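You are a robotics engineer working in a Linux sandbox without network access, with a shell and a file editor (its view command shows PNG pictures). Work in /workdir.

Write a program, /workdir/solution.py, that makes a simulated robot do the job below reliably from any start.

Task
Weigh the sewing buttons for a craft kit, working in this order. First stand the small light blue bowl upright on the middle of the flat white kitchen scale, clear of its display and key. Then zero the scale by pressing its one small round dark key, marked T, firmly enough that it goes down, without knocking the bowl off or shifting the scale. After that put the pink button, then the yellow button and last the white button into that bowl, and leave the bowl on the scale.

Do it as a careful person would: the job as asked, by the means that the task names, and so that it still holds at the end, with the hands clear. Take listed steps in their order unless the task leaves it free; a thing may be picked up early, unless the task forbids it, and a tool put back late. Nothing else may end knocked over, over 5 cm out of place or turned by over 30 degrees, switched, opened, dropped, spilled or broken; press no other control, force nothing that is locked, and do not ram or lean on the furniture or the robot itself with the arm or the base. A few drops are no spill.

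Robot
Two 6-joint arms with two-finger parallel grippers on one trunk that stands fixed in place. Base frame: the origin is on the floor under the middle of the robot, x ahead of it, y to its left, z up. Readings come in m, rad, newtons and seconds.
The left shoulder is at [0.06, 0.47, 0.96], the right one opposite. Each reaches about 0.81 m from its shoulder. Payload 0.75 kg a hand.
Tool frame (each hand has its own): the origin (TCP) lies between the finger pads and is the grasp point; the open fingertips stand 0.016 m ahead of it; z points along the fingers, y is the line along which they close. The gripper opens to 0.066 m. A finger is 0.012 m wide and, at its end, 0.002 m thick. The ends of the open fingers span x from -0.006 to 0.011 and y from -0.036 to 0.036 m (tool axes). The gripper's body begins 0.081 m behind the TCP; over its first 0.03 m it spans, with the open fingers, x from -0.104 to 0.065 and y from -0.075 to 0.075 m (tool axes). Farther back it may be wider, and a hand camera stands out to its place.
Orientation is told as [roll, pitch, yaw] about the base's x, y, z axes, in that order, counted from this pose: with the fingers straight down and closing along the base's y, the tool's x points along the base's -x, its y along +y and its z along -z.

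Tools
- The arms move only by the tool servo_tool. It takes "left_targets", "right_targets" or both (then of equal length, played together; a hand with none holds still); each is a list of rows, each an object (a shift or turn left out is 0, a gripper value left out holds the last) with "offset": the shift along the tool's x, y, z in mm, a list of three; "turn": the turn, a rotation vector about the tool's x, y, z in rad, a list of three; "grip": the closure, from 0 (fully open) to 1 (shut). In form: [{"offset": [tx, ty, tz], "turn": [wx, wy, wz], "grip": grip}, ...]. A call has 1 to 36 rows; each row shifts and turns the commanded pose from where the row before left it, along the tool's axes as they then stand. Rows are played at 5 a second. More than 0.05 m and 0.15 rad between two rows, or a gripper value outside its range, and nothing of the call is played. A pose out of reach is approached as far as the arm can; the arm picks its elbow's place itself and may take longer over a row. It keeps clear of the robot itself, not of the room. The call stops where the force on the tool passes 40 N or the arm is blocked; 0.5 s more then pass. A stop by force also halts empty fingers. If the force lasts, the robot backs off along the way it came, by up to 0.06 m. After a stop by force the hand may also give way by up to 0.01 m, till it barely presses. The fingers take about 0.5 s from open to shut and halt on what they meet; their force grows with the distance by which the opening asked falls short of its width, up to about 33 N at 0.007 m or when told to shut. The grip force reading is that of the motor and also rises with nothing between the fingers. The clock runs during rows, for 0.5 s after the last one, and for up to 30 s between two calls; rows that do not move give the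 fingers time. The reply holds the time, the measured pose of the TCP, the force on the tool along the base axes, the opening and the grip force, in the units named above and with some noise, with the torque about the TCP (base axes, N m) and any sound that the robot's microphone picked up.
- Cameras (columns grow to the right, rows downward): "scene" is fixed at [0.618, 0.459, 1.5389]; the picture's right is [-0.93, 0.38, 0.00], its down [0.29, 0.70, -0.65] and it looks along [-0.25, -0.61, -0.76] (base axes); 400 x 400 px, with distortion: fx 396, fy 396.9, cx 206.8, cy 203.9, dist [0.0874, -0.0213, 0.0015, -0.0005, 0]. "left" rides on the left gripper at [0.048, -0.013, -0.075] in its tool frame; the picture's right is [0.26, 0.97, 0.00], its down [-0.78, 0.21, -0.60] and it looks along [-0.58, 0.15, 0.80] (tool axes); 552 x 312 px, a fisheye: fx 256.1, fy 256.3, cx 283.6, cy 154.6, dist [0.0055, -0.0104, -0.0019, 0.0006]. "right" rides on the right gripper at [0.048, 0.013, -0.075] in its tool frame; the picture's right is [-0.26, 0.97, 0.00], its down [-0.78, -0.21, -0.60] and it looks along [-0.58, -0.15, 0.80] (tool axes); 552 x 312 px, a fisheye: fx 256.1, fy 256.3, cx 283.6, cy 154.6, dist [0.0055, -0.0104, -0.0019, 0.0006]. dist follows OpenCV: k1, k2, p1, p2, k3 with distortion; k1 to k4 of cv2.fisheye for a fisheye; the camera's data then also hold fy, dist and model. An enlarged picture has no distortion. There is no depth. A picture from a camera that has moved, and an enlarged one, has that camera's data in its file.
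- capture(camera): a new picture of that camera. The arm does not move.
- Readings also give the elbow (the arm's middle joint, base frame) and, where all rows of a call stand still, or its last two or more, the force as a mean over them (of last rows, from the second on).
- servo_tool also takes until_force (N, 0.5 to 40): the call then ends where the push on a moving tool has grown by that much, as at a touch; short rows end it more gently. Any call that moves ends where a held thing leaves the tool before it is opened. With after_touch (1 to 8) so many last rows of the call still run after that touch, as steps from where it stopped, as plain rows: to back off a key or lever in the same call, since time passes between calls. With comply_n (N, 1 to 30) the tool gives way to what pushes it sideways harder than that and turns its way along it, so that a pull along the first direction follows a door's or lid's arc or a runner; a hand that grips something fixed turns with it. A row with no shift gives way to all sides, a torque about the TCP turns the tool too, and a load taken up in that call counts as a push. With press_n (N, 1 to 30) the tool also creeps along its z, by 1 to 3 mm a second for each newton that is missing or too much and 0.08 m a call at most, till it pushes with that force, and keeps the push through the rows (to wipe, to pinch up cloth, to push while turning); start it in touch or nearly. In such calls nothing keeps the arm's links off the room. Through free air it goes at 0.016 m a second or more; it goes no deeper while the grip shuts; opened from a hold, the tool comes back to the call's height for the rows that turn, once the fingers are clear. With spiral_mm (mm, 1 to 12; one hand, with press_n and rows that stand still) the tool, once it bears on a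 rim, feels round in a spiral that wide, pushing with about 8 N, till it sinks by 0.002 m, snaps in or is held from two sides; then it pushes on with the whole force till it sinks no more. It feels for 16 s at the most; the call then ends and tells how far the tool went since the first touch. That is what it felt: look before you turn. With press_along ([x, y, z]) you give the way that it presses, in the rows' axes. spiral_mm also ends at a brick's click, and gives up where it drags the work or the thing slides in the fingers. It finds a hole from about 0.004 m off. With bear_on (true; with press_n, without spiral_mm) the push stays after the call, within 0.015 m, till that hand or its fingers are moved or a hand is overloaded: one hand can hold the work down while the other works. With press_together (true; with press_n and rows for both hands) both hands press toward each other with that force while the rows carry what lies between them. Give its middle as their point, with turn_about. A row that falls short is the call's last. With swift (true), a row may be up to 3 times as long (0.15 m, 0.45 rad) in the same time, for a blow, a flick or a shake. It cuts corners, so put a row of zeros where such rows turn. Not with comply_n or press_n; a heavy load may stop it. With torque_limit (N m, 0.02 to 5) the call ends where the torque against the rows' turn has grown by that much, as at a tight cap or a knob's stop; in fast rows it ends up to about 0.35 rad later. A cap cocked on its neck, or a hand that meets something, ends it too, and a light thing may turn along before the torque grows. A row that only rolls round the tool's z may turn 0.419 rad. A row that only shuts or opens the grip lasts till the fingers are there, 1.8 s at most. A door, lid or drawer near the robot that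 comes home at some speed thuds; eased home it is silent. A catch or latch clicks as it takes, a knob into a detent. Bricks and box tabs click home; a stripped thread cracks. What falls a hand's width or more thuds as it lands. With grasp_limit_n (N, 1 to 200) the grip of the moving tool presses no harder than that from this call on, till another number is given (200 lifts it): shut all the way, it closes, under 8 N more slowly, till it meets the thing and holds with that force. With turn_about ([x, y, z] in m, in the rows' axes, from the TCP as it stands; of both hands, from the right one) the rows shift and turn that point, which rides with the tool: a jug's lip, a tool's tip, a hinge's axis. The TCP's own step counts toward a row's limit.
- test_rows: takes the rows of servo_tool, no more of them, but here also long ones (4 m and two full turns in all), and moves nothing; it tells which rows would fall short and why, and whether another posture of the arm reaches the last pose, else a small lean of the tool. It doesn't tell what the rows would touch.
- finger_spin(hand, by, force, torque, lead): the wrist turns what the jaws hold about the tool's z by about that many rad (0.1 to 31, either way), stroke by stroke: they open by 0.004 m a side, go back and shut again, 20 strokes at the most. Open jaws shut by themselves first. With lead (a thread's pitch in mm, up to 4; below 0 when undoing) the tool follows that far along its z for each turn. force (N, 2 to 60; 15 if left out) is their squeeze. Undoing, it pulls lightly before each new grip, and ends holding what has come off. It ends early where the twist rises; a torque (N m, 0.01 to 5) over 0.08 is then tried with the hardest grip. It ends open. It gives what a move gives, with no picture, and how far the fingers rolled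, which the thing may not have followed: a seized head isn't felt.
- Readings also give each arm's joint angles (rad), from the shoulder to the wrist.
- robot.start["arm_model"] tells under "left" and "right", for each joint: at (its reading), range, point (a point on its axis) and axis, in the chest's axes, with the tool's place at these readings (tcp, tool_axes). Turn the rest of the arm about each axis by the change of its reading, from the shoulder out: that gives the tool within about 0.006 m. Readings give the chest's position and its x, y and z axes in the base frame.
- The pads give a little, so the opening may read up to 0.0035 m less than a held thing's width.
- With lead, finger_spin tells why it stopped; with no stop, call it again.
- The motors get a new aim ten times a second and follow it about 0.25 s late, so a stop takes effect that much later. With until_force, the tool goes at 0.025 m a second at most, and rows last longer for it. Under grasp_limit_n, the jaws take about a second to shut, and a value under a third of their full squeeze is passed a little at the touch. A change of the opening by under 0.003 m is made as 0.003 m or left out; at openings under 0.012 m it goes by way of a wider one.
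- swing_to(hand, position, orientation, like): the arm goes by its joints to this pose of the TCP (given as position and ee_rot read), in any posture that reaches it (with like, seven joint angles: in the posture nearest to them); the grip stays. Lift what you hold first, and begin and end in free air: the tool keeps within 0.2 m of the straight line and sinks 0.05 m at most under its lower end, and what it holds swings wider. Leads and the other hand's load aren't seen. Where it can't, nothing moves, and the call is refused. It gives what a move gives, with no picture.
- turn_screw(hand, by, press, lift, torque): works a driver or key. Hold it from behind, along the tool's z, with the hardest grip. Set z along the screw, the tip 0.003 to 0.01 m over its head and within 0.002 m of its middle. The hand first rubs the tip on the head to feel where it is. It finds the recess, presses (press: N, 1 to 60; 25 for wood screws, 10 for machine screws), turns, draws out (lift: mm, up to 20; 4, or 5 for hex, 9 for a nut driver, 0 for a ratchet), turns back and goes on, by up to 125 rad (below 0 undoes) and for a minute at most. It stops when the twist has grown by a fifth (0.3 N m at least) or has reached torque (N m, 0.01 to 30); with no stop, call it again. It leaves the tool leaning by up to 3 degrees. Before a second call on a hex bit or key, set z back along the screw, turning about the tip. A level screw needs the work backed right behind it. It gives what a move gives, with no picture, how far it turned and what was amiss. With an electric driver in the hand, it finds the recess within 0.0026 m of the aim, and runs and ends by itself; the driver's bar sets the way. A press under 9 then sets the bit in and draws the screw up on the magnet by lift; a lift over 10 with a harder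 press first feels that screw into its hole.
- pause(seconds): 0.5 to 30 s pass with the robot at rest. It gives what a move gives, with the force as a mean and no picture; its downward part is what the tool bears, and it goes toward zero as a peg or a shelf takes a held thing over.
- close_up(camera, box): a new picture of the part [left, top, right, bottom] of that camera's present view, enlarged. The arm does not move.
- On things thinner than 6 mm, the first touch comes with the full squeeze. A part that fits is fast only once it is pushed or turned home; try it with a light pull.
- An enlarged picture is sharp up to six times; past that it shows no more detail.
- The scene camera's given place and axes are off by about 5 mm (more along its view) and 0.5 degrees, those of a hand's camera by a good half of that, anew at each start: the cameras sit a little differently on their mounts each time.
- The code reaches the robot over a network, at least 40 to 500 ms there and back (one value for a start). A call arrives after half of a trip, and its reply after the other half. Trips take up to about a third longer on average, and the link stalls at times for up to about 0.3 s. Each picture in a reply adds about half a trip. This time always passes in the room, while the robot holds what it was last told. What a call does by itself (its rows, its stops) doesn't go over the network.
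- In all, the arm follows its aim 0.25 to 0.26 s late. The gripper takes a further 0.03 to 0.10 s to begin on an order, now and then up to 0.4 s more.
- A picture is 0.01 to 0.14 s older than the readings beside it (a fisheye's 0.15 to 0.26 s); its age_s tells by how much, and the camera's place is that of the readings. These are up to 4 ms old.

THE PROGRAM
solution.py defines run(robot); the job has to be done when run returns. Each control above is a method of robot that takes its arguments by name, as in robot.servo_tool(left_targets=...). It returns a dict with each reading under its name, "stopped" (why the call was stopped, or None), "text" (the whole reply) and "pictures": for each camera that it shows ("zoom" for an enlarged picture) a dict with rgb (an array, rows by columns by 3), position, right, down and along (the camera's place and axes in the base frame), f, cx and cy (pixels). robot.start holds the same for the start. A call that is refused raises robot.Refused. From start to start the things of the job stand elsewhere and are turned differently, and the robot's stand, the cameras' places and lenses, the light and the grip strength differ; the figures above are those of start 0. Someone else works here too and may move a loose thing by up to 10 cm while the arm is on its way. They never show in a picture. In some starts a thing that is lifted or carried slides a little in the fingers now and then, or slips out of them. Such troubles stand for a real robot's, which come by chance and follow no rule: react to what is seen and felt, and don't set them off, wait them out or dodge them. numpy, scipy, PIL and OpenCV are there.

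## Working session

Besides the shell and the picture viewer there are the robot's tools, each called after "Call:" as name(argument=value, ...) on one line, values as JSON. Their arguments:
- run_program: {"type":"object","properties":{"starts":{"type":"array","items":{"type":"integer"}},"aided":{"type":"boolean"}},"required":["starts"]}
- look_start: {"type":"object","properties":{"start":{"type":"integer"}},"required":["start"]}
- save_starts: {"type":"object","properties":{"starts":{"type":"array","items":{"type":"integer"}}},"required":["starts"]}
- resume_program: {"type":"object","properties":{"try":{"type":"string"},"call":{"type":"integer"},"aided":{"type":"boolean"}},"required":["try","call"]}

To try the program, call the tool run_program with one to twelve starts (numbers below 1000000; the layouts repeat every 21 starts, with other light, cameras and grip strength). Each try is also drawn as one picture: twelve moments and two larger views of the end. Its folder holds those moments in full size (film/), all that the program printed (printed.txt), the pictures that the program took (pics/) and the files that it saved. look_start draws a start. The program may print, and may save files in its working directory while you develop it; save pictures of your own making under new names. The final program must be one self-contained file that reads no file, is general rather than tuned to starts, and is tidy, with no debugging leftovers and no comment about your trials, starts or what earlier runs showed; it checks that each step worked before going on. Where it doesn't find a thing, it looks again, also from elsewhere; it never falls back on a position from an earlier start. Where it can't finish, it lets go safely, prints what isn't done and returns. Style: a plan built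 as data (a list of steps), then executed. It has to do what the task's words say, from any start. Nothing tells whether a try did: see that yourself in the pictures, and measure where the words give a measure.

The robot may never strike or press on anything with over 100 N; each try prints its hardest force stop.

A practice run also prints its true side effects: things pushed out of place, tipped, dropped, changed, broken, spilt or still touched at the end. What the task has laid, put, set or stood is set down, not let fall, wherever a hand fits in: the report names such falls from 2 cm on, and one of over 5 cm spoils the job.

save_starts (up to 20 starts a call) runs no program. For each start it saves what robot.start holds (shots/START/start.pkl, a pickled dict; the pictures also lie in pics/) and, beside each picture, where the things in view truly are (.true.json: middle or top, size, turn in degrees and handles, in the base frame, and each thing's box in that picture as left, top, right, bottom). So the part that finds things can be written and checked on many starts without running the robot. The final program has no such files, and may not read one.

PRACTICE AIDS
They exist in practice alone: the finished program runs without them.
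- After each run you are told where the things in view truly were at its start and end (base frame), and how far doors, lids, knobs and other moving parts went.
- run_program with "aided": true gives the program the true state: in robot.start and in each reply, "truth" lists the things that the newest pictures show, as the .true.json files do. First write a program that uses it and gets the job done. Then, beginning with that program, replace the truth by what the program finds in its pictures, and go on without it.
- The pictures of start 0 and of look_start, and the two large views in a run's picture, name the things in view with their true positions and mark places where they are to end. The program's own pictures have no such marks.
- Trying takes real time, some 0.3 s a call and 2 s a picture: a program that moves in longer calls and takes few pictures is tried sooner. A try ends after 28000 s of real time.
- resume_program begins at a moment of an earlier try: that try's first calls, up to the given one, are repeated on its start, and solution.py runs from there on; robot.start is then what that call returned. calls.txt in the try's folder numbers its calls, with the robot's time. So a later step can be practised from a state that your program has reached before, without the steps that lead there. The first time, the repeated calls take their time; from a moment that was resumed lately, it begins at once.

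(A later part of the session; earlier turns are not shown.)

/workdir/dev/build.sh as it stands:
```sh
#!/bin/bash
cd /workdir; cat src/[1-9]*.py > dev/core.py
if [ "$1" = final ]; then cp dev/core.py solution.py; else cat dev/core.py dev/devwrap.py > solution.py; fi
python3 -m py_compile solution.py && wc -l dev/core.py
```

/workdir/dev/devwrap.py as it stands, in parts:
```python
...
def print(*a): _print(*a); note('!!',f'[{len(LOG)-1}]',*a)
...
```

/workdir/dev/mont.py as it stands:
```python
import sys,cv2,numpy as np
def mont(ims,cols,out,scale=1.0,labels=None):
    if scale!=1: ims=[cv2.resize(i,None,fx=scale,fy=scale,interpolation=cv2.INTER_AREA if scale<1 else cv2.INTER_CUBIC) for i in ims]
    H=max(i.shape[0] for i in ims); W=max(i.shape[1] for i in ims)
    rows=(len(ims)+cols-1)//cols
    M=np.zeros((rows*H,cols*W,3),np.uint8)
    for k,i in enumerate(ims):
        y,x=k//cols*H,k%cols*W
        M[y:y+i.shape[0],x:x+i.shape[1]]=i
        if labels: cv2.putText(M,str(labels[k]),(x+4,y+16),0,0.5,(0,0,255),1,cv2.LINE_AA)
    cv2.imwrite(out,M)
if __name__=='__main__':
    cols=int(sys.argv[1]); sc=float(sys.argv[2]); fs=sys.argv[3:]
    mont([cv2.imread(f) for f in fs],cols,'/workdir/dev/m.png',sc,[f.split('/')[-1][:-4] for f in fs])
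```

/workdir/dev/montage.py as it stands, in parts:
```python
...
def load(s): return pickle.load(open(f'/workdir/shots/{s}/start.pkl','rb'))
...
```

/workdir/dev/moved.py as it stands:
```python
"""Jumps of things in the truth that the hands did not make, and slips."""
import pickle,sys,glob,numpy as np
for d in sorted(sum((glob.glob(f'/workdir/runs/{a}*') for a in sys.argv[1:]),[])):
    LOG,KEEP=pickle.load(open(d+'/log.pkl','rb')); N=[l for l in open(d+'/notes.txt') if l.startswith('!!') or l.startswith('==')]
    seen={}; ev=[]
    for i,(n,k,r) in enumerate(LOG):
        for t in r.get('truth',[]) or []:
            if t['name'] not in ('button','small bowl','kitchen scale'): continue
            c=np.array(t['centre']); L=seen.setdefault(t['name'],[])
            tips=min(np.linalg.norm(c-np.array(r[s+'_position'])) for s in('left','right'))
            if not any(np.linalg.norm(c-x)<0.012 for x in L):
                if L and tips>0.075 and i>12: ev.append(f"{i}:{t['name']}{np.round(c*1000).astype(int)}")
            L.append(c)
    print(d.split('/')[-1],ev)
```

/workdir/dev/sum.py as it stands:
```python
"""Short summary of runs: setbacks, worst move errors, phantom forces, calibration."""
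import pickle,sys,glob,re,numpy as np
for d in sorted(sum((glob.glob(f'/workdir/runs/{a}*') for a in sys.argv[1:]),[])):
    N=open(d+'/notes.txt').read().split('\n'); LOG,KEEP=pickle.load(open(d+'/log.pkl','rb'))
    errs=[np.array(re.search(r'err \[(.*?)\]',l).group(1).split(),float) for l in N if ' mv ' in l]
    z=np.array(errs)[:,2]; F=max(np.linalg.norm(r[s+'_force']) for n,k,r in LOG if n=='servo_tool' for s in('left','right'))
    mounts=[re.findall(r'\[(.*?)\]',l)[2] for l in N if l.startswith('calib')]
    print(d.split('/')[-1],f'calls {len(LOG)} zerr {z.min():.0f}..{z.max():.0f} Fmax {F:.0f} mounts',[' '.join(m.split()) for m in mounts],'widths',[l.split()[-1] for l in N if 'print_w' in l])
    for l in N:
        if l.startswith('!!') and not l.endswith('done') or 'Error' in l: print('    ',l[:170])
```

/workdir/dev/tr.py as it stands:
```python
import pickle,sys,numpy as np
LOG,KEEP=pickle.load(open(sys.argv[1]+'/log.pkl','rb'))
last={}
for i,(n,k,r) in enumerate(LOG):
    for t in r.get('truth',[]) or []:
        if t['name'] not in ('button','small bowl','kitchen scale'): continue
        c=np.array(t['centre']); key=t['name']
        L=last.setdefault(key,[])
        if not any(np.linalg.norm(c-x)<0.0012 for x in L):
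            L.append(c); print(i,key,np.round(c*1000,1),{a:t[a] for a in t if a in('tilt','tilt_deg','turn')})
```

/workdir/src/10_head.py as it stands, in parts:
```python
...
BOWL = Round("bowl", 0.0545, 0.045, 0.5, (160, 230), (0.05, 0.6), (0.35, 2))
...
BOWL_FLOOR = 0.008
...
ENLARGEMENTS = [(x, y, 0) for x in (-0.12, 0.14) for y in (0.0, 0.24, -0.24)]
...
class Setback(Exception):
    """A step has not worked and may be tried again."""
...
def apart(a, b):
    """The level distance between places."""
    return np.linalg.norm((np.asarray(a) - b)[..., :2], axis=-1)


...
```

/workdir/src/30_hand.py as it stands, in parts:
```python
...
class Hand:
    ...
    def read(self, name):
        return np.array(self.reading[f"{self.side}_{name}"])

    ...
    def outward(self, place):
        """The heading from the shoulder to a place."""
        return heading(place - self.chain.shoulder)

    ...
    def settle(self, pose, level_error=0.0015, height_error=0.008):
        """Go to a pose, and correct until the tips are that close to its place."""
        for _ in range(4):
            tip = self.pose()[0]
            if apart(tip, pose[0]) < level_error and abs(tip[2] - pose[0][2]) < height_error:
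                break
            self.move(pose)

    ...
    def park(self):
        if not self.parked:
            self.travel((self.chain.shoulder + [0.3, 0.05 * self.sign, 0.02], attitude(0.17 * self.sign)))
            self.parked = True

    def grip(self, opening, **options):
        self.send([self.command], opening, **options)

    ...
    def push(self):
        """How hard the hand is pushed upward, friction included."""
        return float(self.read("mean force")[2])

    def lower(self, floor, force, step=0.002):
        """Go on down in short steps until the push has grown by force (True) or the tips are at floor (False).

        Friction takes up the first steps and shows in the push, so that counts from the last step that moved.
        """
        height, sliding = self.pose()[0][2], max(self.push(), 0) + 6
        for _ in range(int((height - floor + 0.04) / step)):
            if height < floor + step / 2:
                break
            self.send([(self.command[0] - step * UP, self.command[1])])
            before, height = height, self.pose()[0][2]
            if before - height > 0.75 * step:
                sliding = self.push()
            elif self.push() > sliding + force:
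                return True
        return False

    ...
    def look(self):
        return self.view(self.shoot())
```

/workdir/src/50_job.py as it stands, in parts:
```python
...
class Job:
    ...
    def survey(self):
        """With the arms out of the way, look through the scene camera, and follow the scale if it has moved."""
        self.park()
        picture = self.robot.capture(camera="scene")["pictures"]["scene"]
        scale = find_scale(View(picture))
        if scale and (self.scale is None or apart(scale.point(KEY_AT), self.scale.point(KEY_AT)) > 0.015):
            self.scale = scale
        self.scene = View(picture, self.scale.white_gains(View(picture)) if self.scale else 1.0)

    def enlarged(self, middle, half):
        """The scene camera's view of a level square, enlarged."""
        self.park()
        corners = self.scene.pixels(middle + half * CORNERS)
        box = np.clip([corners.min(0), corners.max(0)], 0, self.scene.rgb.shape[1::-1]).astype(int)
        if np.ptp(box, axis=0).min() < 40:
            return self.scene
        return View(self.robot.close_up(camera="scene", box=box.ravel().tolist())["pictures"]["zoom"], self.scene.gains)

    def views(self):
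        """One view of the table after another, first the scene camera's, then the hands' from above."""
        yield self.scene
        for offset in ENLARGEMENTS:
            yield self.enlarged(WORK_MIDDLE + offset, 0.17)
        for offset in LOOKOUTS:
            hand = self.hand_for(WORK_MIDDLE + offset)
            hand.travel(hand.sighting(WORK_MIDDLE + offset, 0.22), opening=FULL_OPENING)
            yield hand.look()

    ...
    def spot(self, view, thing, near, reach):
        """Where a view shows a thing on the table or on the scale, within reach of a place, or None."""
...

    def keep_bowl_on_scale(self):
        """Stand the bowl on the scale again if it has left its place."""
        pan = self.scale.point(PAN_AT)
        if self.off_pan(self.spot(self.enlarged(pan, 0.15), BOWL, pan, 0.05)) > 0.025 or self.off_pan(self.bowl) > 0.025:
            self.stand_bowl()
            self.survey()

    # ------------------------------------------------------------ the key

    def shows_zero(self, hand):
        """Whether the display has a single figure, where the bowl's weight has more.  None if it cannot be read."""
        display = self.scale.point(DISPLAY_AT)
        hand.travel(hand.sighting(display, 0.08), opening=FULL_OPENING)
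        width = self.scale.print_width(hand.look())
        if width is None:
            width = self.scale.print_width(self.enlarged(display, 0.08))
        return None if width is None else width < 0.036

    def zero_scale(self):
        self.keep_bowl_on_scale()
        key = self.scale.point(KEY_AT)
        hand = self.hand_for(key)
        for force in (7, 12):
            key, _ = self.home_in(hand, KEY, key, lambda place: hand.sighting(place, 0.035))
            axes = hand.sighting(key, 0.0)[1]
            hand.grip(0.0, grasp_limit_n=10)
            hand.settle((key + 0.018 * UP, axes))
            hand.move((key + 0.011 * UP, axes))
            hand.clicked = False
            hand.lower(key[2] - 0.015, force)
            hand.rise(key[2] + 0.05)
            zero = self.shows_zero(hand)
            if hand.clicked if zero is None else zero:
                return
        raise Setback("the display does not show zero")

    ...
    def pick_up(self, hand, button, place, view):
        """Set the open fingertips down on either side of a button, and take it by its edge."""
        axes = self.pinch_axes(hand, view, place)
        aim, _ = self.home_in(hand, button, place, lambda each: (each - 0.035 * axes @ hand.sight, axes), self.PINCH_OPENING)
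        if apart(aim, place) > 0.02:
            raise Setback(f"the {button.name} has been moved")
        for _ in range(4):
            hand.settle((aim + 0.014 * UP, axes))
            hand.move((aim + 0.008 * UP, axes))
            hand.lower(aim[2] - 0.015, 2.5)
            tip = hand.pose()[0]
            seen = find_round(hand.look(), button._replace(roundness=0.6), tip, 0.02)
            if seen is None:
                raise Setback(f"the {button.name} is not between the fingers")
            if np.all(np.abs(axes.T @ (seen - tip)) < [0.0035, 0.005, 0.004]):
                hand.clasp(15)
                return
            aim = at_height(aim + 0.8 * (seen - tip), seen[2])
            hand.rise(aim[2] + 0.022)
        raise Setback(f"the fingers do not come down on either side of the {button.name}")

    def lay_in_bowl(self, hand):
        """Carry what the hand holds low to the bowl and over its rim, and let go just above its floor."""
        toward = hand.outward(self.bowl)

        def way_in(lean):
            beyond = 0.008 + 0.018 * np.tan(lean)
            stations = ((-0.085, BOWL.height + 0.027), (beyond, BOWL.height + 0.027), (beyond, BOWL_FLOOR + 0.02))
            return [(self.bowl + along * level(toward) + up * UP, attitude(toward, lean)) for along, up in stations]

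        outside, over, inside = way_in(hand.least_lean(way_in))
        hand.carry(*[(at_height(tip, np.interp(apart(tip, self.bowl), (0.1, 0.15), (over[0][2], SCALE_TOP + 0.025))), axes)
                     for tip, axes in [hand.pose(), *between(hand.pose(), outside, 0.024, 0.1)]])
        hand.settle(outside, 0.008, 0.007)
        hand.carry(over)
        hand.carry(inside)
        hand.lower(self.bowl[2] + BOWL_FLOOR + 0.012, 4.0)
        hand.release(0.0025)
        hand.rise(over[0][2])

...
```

Call:
run_program(starts=[13,14,15,16,17,18], aided=true)

```text
start 13: the program ran to its end; ended at 302 s after 157 calls; force stops 0; side effects: none; picture: runs/013_start13/film.png
truly, at the start (base frame, m): small bowl middle [0.704, -0.178, 0.783], turned -122.0 degrees; kitchen scale pan top [0.529, -0.037, 0.778], turned -45.0 degrees; kitchen scale tare button middle [0.494, -0.149, 0.779], slid to -0.0 (shut 0.0, open 0.002); button middle [0.453, 0.094, 0.762], turned 7.0 degrees; button middle [0.378, 0.146, 0.762], turned 32.0 degrees; button middle [0.322, 0.009, 0.762], turned -174.0 degrees; kitchen scale middle [0.516, -0.049, 0.769], turned -45.0 degrees; light green florist tape middle [0.53, 0.247, 0.766], turned -45.0 degrees
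truly, at the end (base frame, m): small bowl middle [0.529, -0.04, 0.801], turned -101.0 degrees; kitchen scale pan top [0.529, -0.037, 0.778], turned -45.0 degrees; kitchen scale tare button middle [0.494, -0.149, 0.779], slid to -0.0 (shut 0.0, open 0.002); button middle [0.537, -0.051, 0.787], turned 1.0 degrees; button middle [0.534, -0.053, 0.791], turned 24.0 degrees; button middle [0.537, -0.03, 0.791], turned 170.0 degrees; gift note middle [0.622, 0.339, 0.761], its own corners [[0.61, 0.288, 0.76], [0.674, 0.352, 0.76], [0.635, 0.391, 0.76], [0.571, 0.327, 0.76]], 100% lying open; light green florist tape middle [0.53, 0.247, 0.766], turned -45.0 degrees; florist wire middle [0.612, 0.251, 0.761]
truly, parts that move: kitchen scale tare button slides from 0 (shut) to 2 (open) mm: -0 at the start, -0 to 2 on the way, -0 at the end
done

start 14: the program ran to its end; ended at 281 s after 160 calls; force stops 0; side effects: none; picture: runs/013_start14/film.png
truly, at the start (base frame, m): small bowl middle [0.619, -0.26, 0.783], turned -98.0 degrees; kitchen scale pan top [0.529, -0.037, 0.778], turned -45.0 degrees; kitchen scale tare button middle [0.494, -0.149, 0.779], slid to -0.0 (shut 0.0, open 0.002); button middle [0.42, 0.18, 0.762], turned 144.0 degrees; button middle [0.443, 0.083, 0.762], turned -30.0 degrees; button middle [0.32, 0.029, 0.762], turned 133.0 degrees; kitchen scale middle [0.516, -0.049, 0.769], turned -45.0 degrees; light green florist tape middle [0.53, 0.247, 0.766], turned -45.0 degrees; florist wire middle [0.612, 0.251, 0.761]; crepe leaf middle [0.654, 0.159, 0.762], its own corners [[0.63, 0.121, 0.763], [0.686, 0.169, 0.764], [0.667, 0.19, 0.763], [0.614, 0.14, 0.763]], 100% lying open; florist wire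 middle [0.626, 0.236, 0.761]; florist wire middle [0.641, 0.221, 0.761]; crepe leaf middle [0.689, 0.124, 0.762], its own corners [[0.669, 0.084, 0.763], [0.721, 0.137, 0.764], [0.7, 0.156, 0.763], [0.651, 0.101, 0.763]], 100% lying open
truly, at the end (base frame, m): small bowl middle [0.531, -0.038, 0.801], turned -72.0 degrees; kitchen scale pan top [0.529, -0.037, 0.778], turned -45.0 degrees; kitchen scale tare button middle [0.494, -0.149, 0.779], slid to -0.0 (shut 0.0, open 0.002); button middle [0.537, -0.044, 0.791], turned -23.0 degrees; button middle [0.548, -0.052, 0.795], turned 134.0 degrees; light green florist tape middle [0.53, 0.247, 0.766], turned -45.0 degrees; gift note middle [0.622, 0.339, 0.761], its own corners [[0.61, 0.288, 0.76], [0.674, 0.352, 0.76], [0.635, 0.391, 0.76], [0.571, 0.327, 0.76]], 100% lying open; florist wire middle [0.612, 0.251, 0.761]; florist wire middle [0.626, 0.236, 0.761]
truly, parts that move: kitchen scale tare button slides from 0 (shut) to 2 (open) mm: -0 at the start, -0 to 2 on the way, -0 at the end
done

start 15: the program ran to its end; ended at 272 s after 156 calls; force stops 0; side effects: none; picture: runs/013_start15/film.png
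truly, at the start (base frame, m): small bowl middle [0.706, -0.209, 0.783], turned 32.0 degrees; kitchen scale pan top [0.529, -0.037, 0.778], turned -45.0 degrees; kitchen scale tare button middle [0.494, -0.149, 0.779], slid to -0.0 (shut 0.0, open 0.002); button middle [0.431, 0.157, 0.762], turned 42.0 degrees; button middle [0.361, 0.091, 0.762], turned -161.0 degrees; button middle [0.319, 0.03, 0.762], turned -114.0 degrees; kitchen scale middle [0.516, -0.049, 0.769], turned -45.0 degrees; light green florist tape middle [0.53, 0.247, 0.766], turned -45.0 degrees; florist wire middle [0.612, 0.251, 0.761]; crepe leaf middle [0.654, 0.159, 0.762], its own corners [[0.63, 0.121, 0.763], [0.686, 0.169, 0.764], [0.667, 0.19, 0.763], [0.614, 0.14, 0.763]], 100% lying open; florist wire middle [0.626, 0.236, 0.761]; florist wire middle [0.641, 0.221, 0.761]; crepe leaf middle [0.689, 0.124, 0.762], its own corners [[0.669, 0.084, 0.763], [0.721, 0.137, 0.764], [0.7, 0.156, 0.763], [0.651, 0.101, 0.763]], 100% lying open
truly, at the end (base frame, m): small bowl middle [0.53, -0.038, 0.801], turned 53.0 degrees; kitchen scale pan top [0.529, -0.037, 0.778], turned -45.0 degrees; kitchen scale tare button middle [0.494, -0.149, 0.779], slid to -0.0 (shut 0.0, open 0.002); button middle [0.537, -0.048, 0.787], turned 30.0 degrees; button middle [0.536, -0.048, 0.791], turned -153.0 degrees; button middle [0.544, -0.053, 0.795], turned -102.0 degrees; light green florist tape middle [0.53, 0.247, 0.766], turned -45.0 degrees; gift note middle [0.622, 0.339, 0.761], its own corners [[0.61, 0.288, 0.76], [0.674, 0.352, 0.76], [0.635, 0.391, 0.76], [0.571, 0.327, 0.76]], 100% lying open; florist wire middle [0.612, 0.251, 0.761]
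truly, parts that move: kitchen scale tare button slides from 0 (shut) to 2 (open) mm: -0 at the start, -0 to 2 on the way, -0 at the end
done

start 16: the program ran to its end; ended at 388 s after 228 calls; force stops 0; side effects: none; picture: runs/013_start16/film.png
truly, at the start (base frame, m): small bowl middle [0.611, -0.162, 0.783], turned -74.0 degrees; kitchen scale pan top [0.529, 0.034, 0.778], turned -45.0 degrees; kitchen scale tare button middle [0.494, -0.078, 0.779], slid to -0.0 (shut 0.0, open 0.002); button middle [0.501, 0.217, 0.762], turned -37.0 degrees; button middle [0.393, 0.132, 0.762], turned -101.0 degrees; button middle [0.349, 0.066, 0.762], turned 113.0 degrees; kitchen scale middle [0.516, 0.021, 0.769], turned -45.0 degrees; light green florist tape middle [0.53, 0.318, 0.766], turned -45.0 degrees; crepe leaf middle [0.654, 0.23, 0.762], its own corners [[0.63, 0.192, 0.763], [0.686, 0.24, 0.764], [0.667, 0.261, 0.763], [0.614, 0.211, 0.763]], 100% lying open; florist wire middle [0.611, 0.322, 0.761]; florist wire middle [0.626, 0.307, 0.761]; florist wire middle [0.641, 0.292, 0.761]; crepe leaf middle [0.689, 0.195, 0.762], its own corners [[0.669, 0.155, 0.763], [0.721, 0.208, 0.764], [0.7, 0.227, 0.763], [0.651, 0.172, 0.763]], 100% lying open
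truly, at the end (base frame, m): small bowl middle [0.529, 0.032, 0.801], turned -58.0 degrees; kitchen scale pan top [0.529, 0.034, 0.778], turned -45.0 degrees; kitchen scale tare button middle [0.494, -0.078, 0.779], slid to -0.0 (shut 0.0, open 0.002); button middle [0.534, 0.016, 0.789], turned -41.0 degrees; button middle [0.527, 0.03, 0.79], turned -146.0 degrees; button middle [0.548, 0.028, 0.798], turned 134.0 degrees; light green florist tape middle [0.53, 0.318, 0.766], turned -45.0 degrees; gift note middle [0.622, 0.41, 0.761], its own corners [[0.61, 0.359, 0.76], [0.673, 0.423, 0.76], [0.634, 0.462, 0.76], [0.571, 0.398, 0.76]], 100% lying open; florist wire middle [0.611, 0.322, 0.761]; florist wire middle [0.626, 0.307, 0.761]; florist wire middle [0.641, 0.292, 0.761]
truly, parts that move: kitchen scale tare button slides from 0 (shut) to 2 (open) mm: -0 at the start, -0 to 2 on the way, -0 at the end
put the yellow button into the bowl: the yellow button has been moved
put the white button into the bowl: the white button does not show in the bowl
the white button is hidden in the bowl: it was let go there, and it lies nowhere else
done

start 17: the program ran to its end; ended at 399 s after 234 calls; force stops 0; side effects: none; picture: runs/013_start17/film.png
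truly, at the start (base frame, m): small bowl middle [0.711, -0.191, 0.783], turned -20.0 degrees; kitchen scale pan top [0.529, -0.037, 0.778], turned -45.0 degrees; kitchen scale tare button middle [0.494, -0.149, 0.779], slid to -0.0 (shut 0.0, open 0.002); button middle [0.431, 0.129, 0.762], turned 104.0 degrees; button middle [0.412, 0.088, 0.762], turned 156.0 degrees; button middle [0.364, -0.036, 0.762], turned 178.0 degrees; light green florist tape middle [0.53, 0.247, 0.766], turned -45.0 degrees; kitchen scale middle [0.516, -0.049, 0.769], turned -45.0 degrees; florist wire middle [0.612, 0.251, 0.761]; florist wire middle [0.626, 0.236, 0.761]; crepe leaf middle [0.654, 0.159, 0.762], its own corners [[0.63, 0.121, 0.763], [0.686, 0.169, 0.764], [0.667, 0.19, 0.763], [0.614, 0.14, 0.763]], 100% lying open; florist wire middle [0.641, 0.221, 0.761]
truly, at the end (base frame, m): small bowl middle [0.534, -0.04, 0.801], turned 0.0 degrees; kitchen scale tare button middle [0.494, -0.149, 0.779], slid to -0.0 (shut 0.0, open 0.002); button middle [0.538, -0.053, 0.791], turned 162.0 degrees; button middle [0.55, -0.037, 0.792], turned -143.0 degrees; gift note middle [0.622, 0.339, 0.761], its own corners [[0.61, 0.288, 0.76], [0.674, 0.352, 0.76], [0.635, 0.391, 0.76], [0.571, 0.327, 0.76]], 100% lying open; light green florist tape middle [0.53, 0.247, 0.766], turned -45.0 degrees; florist wire middle [0.612, 0.251, 0.761]; florist wire middle [0.626, 0.236, 0.761]
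truly, parts that move: kitchen scale tare button slides from 0 (shut) to 2 (open) mm: -0 at the start, -0 to 2 on the way, -0 at the end
put the pink button into the bowl: the pink button has been moved
done

start 18: the program ran to its end; ended at 288 s after 165 calls; force stops 0; side effects: none; picture: runs/013_start18/film.png
truly, at the start (base frame, m): small bowl middle [0.706, -0.18, 0.783], turned 172.0 degrees; kitchen scale pan top [0.529, -0.037, 0.778], turned -45.0 degrees; kitchen scale tare button middle [0.494, -0.149, 0.779], slid to -0.0 (shut 0.0, open 0.002); button middle [0.421, 0.132, 0.762], turned 102.0 degrees; button middle [0.448, 0.063, 0.762], turned 172.0 degrees; button middle [0.309, 0.03, 0.762], turned 115.0 degrees; kitchen scale middle [0.516, -0.049, 0.769], turned -45.0 degrees; light green florist tape middle [0.53, 0.247, 0.766], turned -45.0 degrees; florist wire middle [0.612, 0.251, 0.761]; florist wire middle [0.626, 0.236, 0.761]; crepe leaf middle [0.654, 0.159, 0.762], its own corners [[0.63, 0.121, 0.763], [0.686, 0.169, 0.764], [0.667, 0.19, 0.763], [0.614, 0.14, 0.763]], 100% lying open; florist wire middle [0.641, 0.221, 0.761]
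truly, at the end (base frame, m): small bowl middle [0.538, -0.041, 0.801], turned -171.0 degrees; kitchen scale pan top [0.529, -0.037, 0.778], turned -45.0 degrees; kitchen scale tare button middle [0.494, -0.149, 0.779], slid to -0.0 (shut 0.0, open 0.002); button middle [0.547, -0.045, 0.787], turned 101.0 degrees; button middle [0.524, -0.036, 0.787], turned -62.0 degrees; button middle [0.547, -0.049, 0.791], turned 88.0 degrees; light green florist tape middle [0.53, 0.247, 0.766], turned -45.0 degrees; gift note middle [0.622, 0.339, 0.761], its own corners [[0.61, 0.288, 0.76], [0.674, 0.352, 0.76], [0.635, 0.391, 0.76], [0.571, 0.327, 0.76]], 100% lying open; florist wire middle [0.612, 0.251, 0.761]
truly, parts that move: kitchen scale tare button slides from 0 (shut) to 2 (open) mm: -0 at the start, -0 to 2 on the way, -0 at the end
done
```

```bash
cd /workdir && python3 - <<'EOF'
s=open('dev/moved.py').read()
s=s.replace("    for i,(n,k,r) in enumerate(LOG):\n","    pos={}\n    for i,(n,k,r) in enumerate(LOG):\n        pos.update({s:r[s+'_position'] for s in ('left','right') if s+'_position' in r})\n").replace("np.array(r[s+'_position'])) for","np.array(pos[s])) for")
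open('dev/moved.py','w').write(s)
EOF
python3 dev/moved.py 009 010 011 012 013; python3 dev/sum.py 013; python3 dev/tr.py runs/013_start17 | cut -c1-100 | awk '{printf "%s; ", $0}'; echo; python3 dev/tr.py runs/013_start18 | grep bowl| awk '{printf "%s; ", $0}'; cat dev/inb.py
```

```text
009_start0 []
009_start1 []
009_start12 []
010_start12 []
010_start2 ['179:button[378  56 762]']
010_start3 ['21:small bowl[ 707 -206  783]']
010_start4 []
010_start5 []
010_start6 []
011_start3 ['22:small bowl[ 689 -113  783]', '189:button[554  12 787]']
011_start5 ['107:button[423 106 762]']
011_start6 ['45:small bowl[487   2 801]']
011_start7 ['97:small bowl[ 605 -112  792]', '97:button[ 612 -116  772]']
011_start8 []
011_start9 ['22:small bowl[ 714 -250  783]', '23:small bowl[ 727 -263  783]']
012_start10 ['21:small bowl[ 696 -297  783]']
012_start11 []
012_start7 []
012_start8 ['67:button[442 132 762]']
013_start13 ['23:small bowl[ 605 -183  783]']
013_start14 []
013_start15 ['21:small bowl[ 608 -206  783]']
013_start16 ['106:button[455 203 762]']
013_start17 ['101:button[480 105 762]', '103:button[500  96 762]']
013_start18 []
013_start13 calls 158 zerr -10..10 Fmax 36 mounts ['0.5 2.1 1.1', '-2.7 -0.6 7.4'] widths ['29.4']
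013_start14 calls 161 zerr -5..10 Fmax 35 mounts ['-2.6 0.8 0.5', '-2.4 1.7 2.6'] widths ['29.4']
013_start15 calls 157 zerr -6..12 Fmax 33 mounts ['-5.6 2.1 2.1', '-2.9 0.9 2.1'] widths ['29.4']
013_start16 calls 229 zerr -9..14 Fmax 34 mounts ['2. -0.4 1.1', '1.4 1.8 0.5'] widths ['29.7']
     !! [113] put the yellow button into the bowl: the yellow button has been moved
     !! [179] put the white button into the bowl: the white button does not show in the bowl
     !! [225] the white button is hidden in the bowl: it was let go there, and it lies nowhere else
013_start17 calls 235 zerr -5..8 Fmax 34 mounts ['-0.2 0.9 1.1', '-0.2 -1.3 2.1'] widths ['29.1']
     !! [108] put the pink button into the bowl: the pink button has been moved
013_start18 calls 166 zerr -7..12 Fmax 34 mounts ['-0.8 2. -0.5', '-0.1 -3.1 3.6'] widths ['28.8']
0 small bowl [ 711. -191.  783.] {'tilt': 0}; 0 button [431. 129. 762.] {'tilt': 0}; 0 button [412.  88. 762.] {'tilt': 0}; 0 button [364. -36. 762.] {'tilt': 0}; 0 kitchen scale [516. -49. 769.] {'tilt': 0}; 25 small bowl [ 706. -192.  786.] {'tilt': 6}; 26 small bowl [531. -40. 836.] {'tilt': 4}; 27 small bowl [530. -40. 825.] {'tilt': 4}; 28 small bowl [531. -40. 824.] {'tilt': 4}; 29 small bowl [531. -40. 822.] {'tilt': 4}; 30 small bowl [531. -41. 820.] {'tilt': 4}; 32 small bowl [531. -41. 818.] {'tilt': 4}; 33 small bowl [531. -42. 814.] {'tilt': 4}; 35 small bowl [531. -41. 811.] {'tilt': 4}; 36 small bowl [531. -41. 809.] {'tilt': 4}; 37 small bowl [531. -41. 807.] {'tilt': 4}; 38 small bowl [531. -41. 805.] {'tilt': 4}; 39 small bowl [531. -41. 803.] {'tilt': 4}; 42 small bowl [534. -40. 801.] {'tilt': 0}; 101 button [480. 105. 762.] {'tilt': 0}; 102 button [487. 102. 762.] {'tilt': 0}; 103 button [500.  96. 762.] {'tilt': 0}; 141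 button [503.  99. 762.] {'tilt': 0}; 142 button [476.  24. 852.] {'tilt': 37}; 143 button [548. -54. 847.] {'tilt': 36}; 144 button [547. -57. 807.] {'tilt': 36}; 145 button [547. -57. 805.] {'tilt': 37}; 146 button [547. -57. 803.] {'tilt': 37}; 147 button [546. -57. 801.] {'tilt': 36}; 148 button [546. -56. 796.] {'tilt': 36}; 149 button [543. -52. 787.] {'tilt': 0}; 172 button [416.  92. 762.] {'tilt': 0}; 173 button [476.  23. 848.] {'tilt': 40}; 174 button [548. -57. 851.] {'tilt': 40}; 175 button [549. -57. 806.] {'tilt': 41}; 176 button [548. -56. 800.] {'tilt': 40}; 178 button [548. -56. 798.] {'tilt': 40}; 179 button [540. -50. 791.] {'tilt': 0}; 218 button [364. -32. 762.] {'tilt': 0}; 219 button [ 475. -104.  851.] {'tilt': 30}; 220 button [548. -36. 849.] {'tilt': 30}; 221 button [552. -36. 807.] {'tilt': 31}; 222 button [552. -36. 805.] {'tilt': 31}; 223 button [552. -36. 803.] {'tilt': 31}; 224 button [552. -37. 800.] {'tilt': 30}; 226 button [539. -51. 791.] {'tilt': 5}; 226 button [552. -37. 798.] {'tilt': 17}; 227 button [539. -53. 791.] {'tilt': 0}; 227 button [550. -38. 792.] {'tilt': 26}; 
0 small bowl [ 706. -180.  783.] {'tilt': 0}; 26 small bowl [ 709. -186.  786.] {'tilt': 7}; 27 small bowl [528. -40. 822.] {'tilt': 4}; 28 small bowl [529. -39. 813.] {'tilt': 4}; 29 small bowl [529. -40. 811.] {'tilt': 4}; 30 small bowl [530. -40. 809.] {'tilt': 4}; 31 small bowl [530. -41. 807.] {'tilt': 4}; 32 small bowl [530. -41. 804.] {'tilt': 4}; 34 small bowl [530. -40. 803.] {'tilt': 4}; 36 small bowl [530. -39. 801.] {'tilt': 0}; 117 small bowl [532. -40. 801.] {'tilt': 0}; 118 small bowl [533. -40. 802.] {'tilt': 2}; 120 small bowl [534. -41. 802.] {'tilt': 3}; 123 small bowl [535. -42. 802.] {'tilt': 2}; 124 small bowl [537. -42. 801.] {'tilt': 0}; 154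 small bowl [538. -43. 802.] {'tilt': 3}; 157 small bowl [540. -44. 802.] {'tilt': 3}; 159 small bowl [538. -41. 801.] {'tilt': 0}; import pickle,sys,glob,numpy as np,cv2
sys.path.insert(0,'/workdir/dev')
from core import *
from mont import mont
ims=[];lab=[]
T={t.name:t for t in (PINK,YELLOW,WHITE)}
for d in sys.argv[1:]:
    LOG,KEEP=pickle.load(open(d+'/log.pkl','rb'))
    for k in [k for k in KEEP if k[0]=='inbowl'][:4]:
        _,c,o,ax,g,b,name=k
        v=View(list(LOG[c][2]['pictures'].values())[0],g); v.origin,v.axes=o,ax
        _,col=v.from_above(b+0.013*UP,0.055,0.0006)
        im=(np.clip(np.nan_to_num(col),0,1)*255).astype(np.uint8)[...,::-1].copy()
        r=find_round(v,T[name]._replace(roundness=0.45),b+0.012*UP,0.035)
        ims.append(im); lab.append(f'{d[-2:]} {c} {name[0]} {r is not None}')
mont(ims,6,'/workdir/dev/m.png',1,lab)
```

```bash
cd /workdir && python3 dev/tr.py runs/013_start18 | awk '$1>80{printf "%s; ", $0}'; echo; grep -E '^\s+\[(11[0-9]|12[0-6])\]' runs/013_start18/notes.txt | cut -c1-220; echo; python3 dev/tr.py runs/011_start6 | awk '$1>30 && $1<75{printf "%s; ", $0}'; echo;  grep -E '^\s*(!!)? *\[(3[5-9]|4[0-9])\]' runs/011_start6/notes.txt | cut -c1-220
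```

```text
82 button [552. -52. 801.] {'tilt': 42}; 83 button [552. -51. 798.] {'tilt': 41}; 84 button [551. -52. 791.] {'tilt': 22}; 107 button [444.  59. 762.] {'tilt': 1}; 108 button [475.  23. 850.] {'tilt': 41}; 109 button [548. -58. 846.] {'tilt': 41}; 110 button [548. -55. 804.] {'tilt': 41}; 111 button [548. -54. 800.] {'tilt': 41}; 113 button [549. -55. 799.] {'tilt': 41}; 114 button [553. -52. 792.] {'tilt': 25}; 115 button [550. -55. 798.] {'tilt': 31}; 117 small bowl [532. -40. 801.] {'tilt': 0}; 117 button [554. -53. 792.] {'tilt': 27}; 117 button [551. -56. 798.] {'tilt': 30}; 118 small bowl [533. -40. 802.] {'tilt': 2}; 118 button [552. -56. 797.] {'tilt': 28}; 120 small bowl [534. -41. 802.] {'tilt': 3}; 120 button [555. -54. 792.] {'tilt': 24}; 120 button [553. -57. 797.] {'tilt': 27}; 122 button [557. -55. 792.] {'tilt': 24}; 122 button [554. -58. 797.] {'tilt': 27}; 123 small bowl [535. -42. 802.] {'tilt': 2}; 124 small bowl [537. -42. 801.] {'tilt': 0}; 124 button [559. -54. 792.] {'tilt': 27}; 124 button [550. -50. 792.] {'tilt': 26}; 125 button [558. -54. 791.] {'tilt': 22}; 125 button [548. -49. 791.] {'tilt': 21}; 145 button [305.  28. 762.] {'tilt': 0}; 146 button [480.  19. 852.] {'tilt': 43}; 147 button [558. -62. 848.] {'tilt': 43}; 148 button [561. -62. 808.] {'tilt': 44}; 149 button [548. -48. 793.] {'tilt': 10}; 150 button [557. -53. 791.] {'tilt': 19}; 150 button [541. -46. 790.] {'tilt': 14}; 150 button [561. -61. 803.] {'tilt': 44}; 152 button [556. -52. 791.] {'tilt': 18}; 152 button [540. -45. 790.] {'tilt': 15}; 152 button [561. -61. 801.] {'tilt': 33}; 154 small bowl [538. -43. 802.] {'tilt': 3}; 154 button [541. -45. 791.] {'tilt': 13}; 154 button [562. -62. 800.] {'tilt': 28}; 157 small bowl [540. -44. 802.] {'tilt': 3}; 157 button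 [542. -46. 791.] {'tilt': 13}; 157 button [564. -63. 800.] {'tilt': 26}; 158 button [548. -48. 787.] {'tilt': 1}; 158 button [525. -38. 788.] {'tilt': 179}; 158 button [548. -51. 791.] {'tilt': 1}; 159 small bowl [538. -41. 801.] {'tilt': 0}; 159 button [547. -45. 787.] {'tilt': 0}; 159 button [524. -36. 787.] {'tilt': 180}; 
  [110] mv l [569.2 -63.  806. ] err [-1.4  1.2  0.6] [-0.  -0.1 -0.2] F 4.8 w 23.8
  [123] lower True tip [573.4 -65.4 799.8] F 4.8 5.1@814.1 5.6@814.1 6.4@813.8 7.2@813.4 8.7@811.7 9.4@811.6 8.6@811.6 9.9@811.6 10.7@811.5 11.6@811.2 12.1@811.1 12.4@811.3 13.9@811.2
  [124] grip 28.6 -> 28.6 gf 0.1 F 12.5
  [125] mv l [573.3 -65.7 850. ] err [ 2.3  0.6 -3.1] [0.3 0.3 0.4] F -8.3 w 28.7
  [126] mv l [561.7 -50.8 868. ] err [ 0.6 -1.   2. ] [-0.3 -0.3 -0.2] F -4.0 w 28.7

32 small bowl [526.  35. 809.] {'tilt': 1}; 34 small bowl [525.  34. 802.] {'tilt': 1}; 35 small bowl [526.  35. 802.] {'tilt': 1}; 37 small bowl [527.  37. 801.] {'tilt': 0}; 38 small bowl [525.  35. 801.] {'tilt': 0}; 45 small bowl [487.   2. 801.] {'tilt': 0}; 
  [36] lower True tip [494.9   7.  806. ] F 2.8 4.2@835.3 3.4@831.9 4.3@830.4 4.5@828.9 4.5@826.4 4.4@824.6 3.0@819.8 3.9@819.7 5.1@819.2
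  [37] grip 28.3 -> 28.1 gf 0.0 F -1.2
  [38] mv r [481.5  -8.  868. ] err [ -4.   -0.9 -22.5] [-1.3  1.1  0.2] F -4.3 w 28.1
  [39] mv r [473.3 -13.6 868. ] err [-0.4 -0.7 -1.1] [-0.1 -0.1 -0. ] F -3.5 w 28.1
  [40] mv r [474.2   0.  876.3] err [-1.3  0.1  0.9] [-0.4  0.3  0.2] F -2.0 w 65.9
  [41] find bowl near [526.7  39.5 778. ] 130.0 -> [-2.7  1.5  1. ]
  [42] mv r [ 359.7 -520.   980.1] err [-0.4  4.   7.2] [ 0.5 -1.8 -0.3] F -8.7 w 65.9
  [44] find bowl near [526.7  39.5 778. ] 50.0 -> [-4.6  0.6 -0.1]
  [45] mv r [479.5 -79.4 810. ] err [ 3.7 -2.   7.1] [ 0.1 -0.7 -0.2] F 5.3 w 65.9
  [46] find key near [492.6 -73.1 778. ] 130.0 -> [ 1.2 -0.4 -1.3]
  [47] grip 0.0 -> 0.0 gf 25.8 F 2.9
  [48] mv r [493.8 -73.5 794.7] err [-4.5 -1.2 -3.6] [-0.8  0.1  0.2] F 3.4 w 0.0
  [49] mv r [493.8 -73.5 794.7] err [ 1.4  1.1 -0.2] [0.3 0.  0.4] F 1.4 w 0.0
```

```bash
cd /workdir && python3 - <<'EOF'
def rep(a,b):
    global s
    assert s.count(a)==1,(a,s.count(a)); s=s.replace(a,b)
p='src/30_hand.py'; s=open(p).read()
rep("max(self.push(), 0) + 6","max(self.push() + 1, 6)")
open(p,'w').write(s)
p='src/50_job.py'; s=open(p).read()
rep('''        self.park()
        corners = ''','''        corners = ''')
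rep('''        for offset in ENLARGEMENTS:
''','''        for offset in ENLARGEMENTS:
            self.park()
''')
rep('''        if width is None:
            width = ''','''        if width is None:
            hand.park()
            width = ''')
rep('''    # ------------------------------------------------------------ the key
''','''    def check_bowl(self, hand):
        """Make sure, by the scene camera or else by the hand's, that the bowl stands where it was last seen."""
        place = self.spot(self.enlarged(self.bowl, 0.16), BOWL, self.bowl, 0.11)
        if place is None:
            place = self.spot(hand.look(), BOWL, self.bowl, 0.11)
        if place is None or apart(place, self.bowl) > 0.015:
            self.bowl = None
            raise Setback("the bowl is no longer where it stood")

    # ------------------------------------------------------------ the key
''')
rep('''            hand.grip(0.0, grasp_limit_n=10)
''','''            hand.grip(0.0, grasp_limit_n=10)
            self.check_bowl(hand)
''')
rep('''            if hand.clicked if zero is None else zero:
''','''            self.check_bowl(hand)
            if hand.clicked if zero is None else zero:
''')
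rep('''        toward = hand.outward(self.bowl)

        def way_in(lean):
            beyond = 0.008 + 0.018 * np.tan(lean)
            stations = ((-0.085, BOWL.height + 0.027), (beyond, BOWL.height + 0.027), (beyond, BOWL_FLOOR + 0.02))
''','''        toward = hand.outward(self.bowl)
        high, low = BOWL.height + 0.027, BOWL_FLOOR + 0.014 + 0.003 * len(self.laid)

        def way_in(lean):
            beyond = 0.002 + 0.013 * np.tan(lean)       # so that the leaning fingers clear the near rim
            stations = ((-0.085, high), (beyond, high), (beyond, low + 0.007))
''')
rep('''        hand.settle(outside, 0.008, 0.007)
''','''        hand.settle(outside, 0.008, 0.007)
        self.check_bowl(hand)
''')
rep("hand.lower(self.bowl[2] + BOWL_FLOOR + 0.012, 4.0)","hand.lower(self.bowl[2] + low, 2.5)")
rep('''        if apart(aim, place) > 0.02:
            raise Setback(f"the {button.name} has been moved")
''','''        if apart(aim, place) > 0.02:
            raise Setback(f"the {button.name} has been moved")
        self.check_bowl(hand)
''')
open(p,'w').write(s)
EOF
dev/build.sh; python3 - <<'EOF'
import pickle,sys,numpy as np,cv2
sys.path.insert(0,'/workdir/dev')
LOG,KEEP=pickle.load(open('/workdir/runs/013_start16/log.pkl','rb'))
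ks=[k for k in KEEP if k[0]=='inbowl']; print([k[1] for k in ks])
ims=[list(LOG[k[1]][2]['pictures'].values())[0]['rgb'][...,::-1] for k in ks[-2:]]
cv2.imwrite('/workdir/dev/m.png',cv2.resize(np.hstack([i[20:260,130:430] for i in ims]),None,fx=2,fy=2,interpolation=cv2.INTER_CUBIC))
EOF
```

```text
1002 dev/core.py
[46, 100, 143, 179, 185]
```

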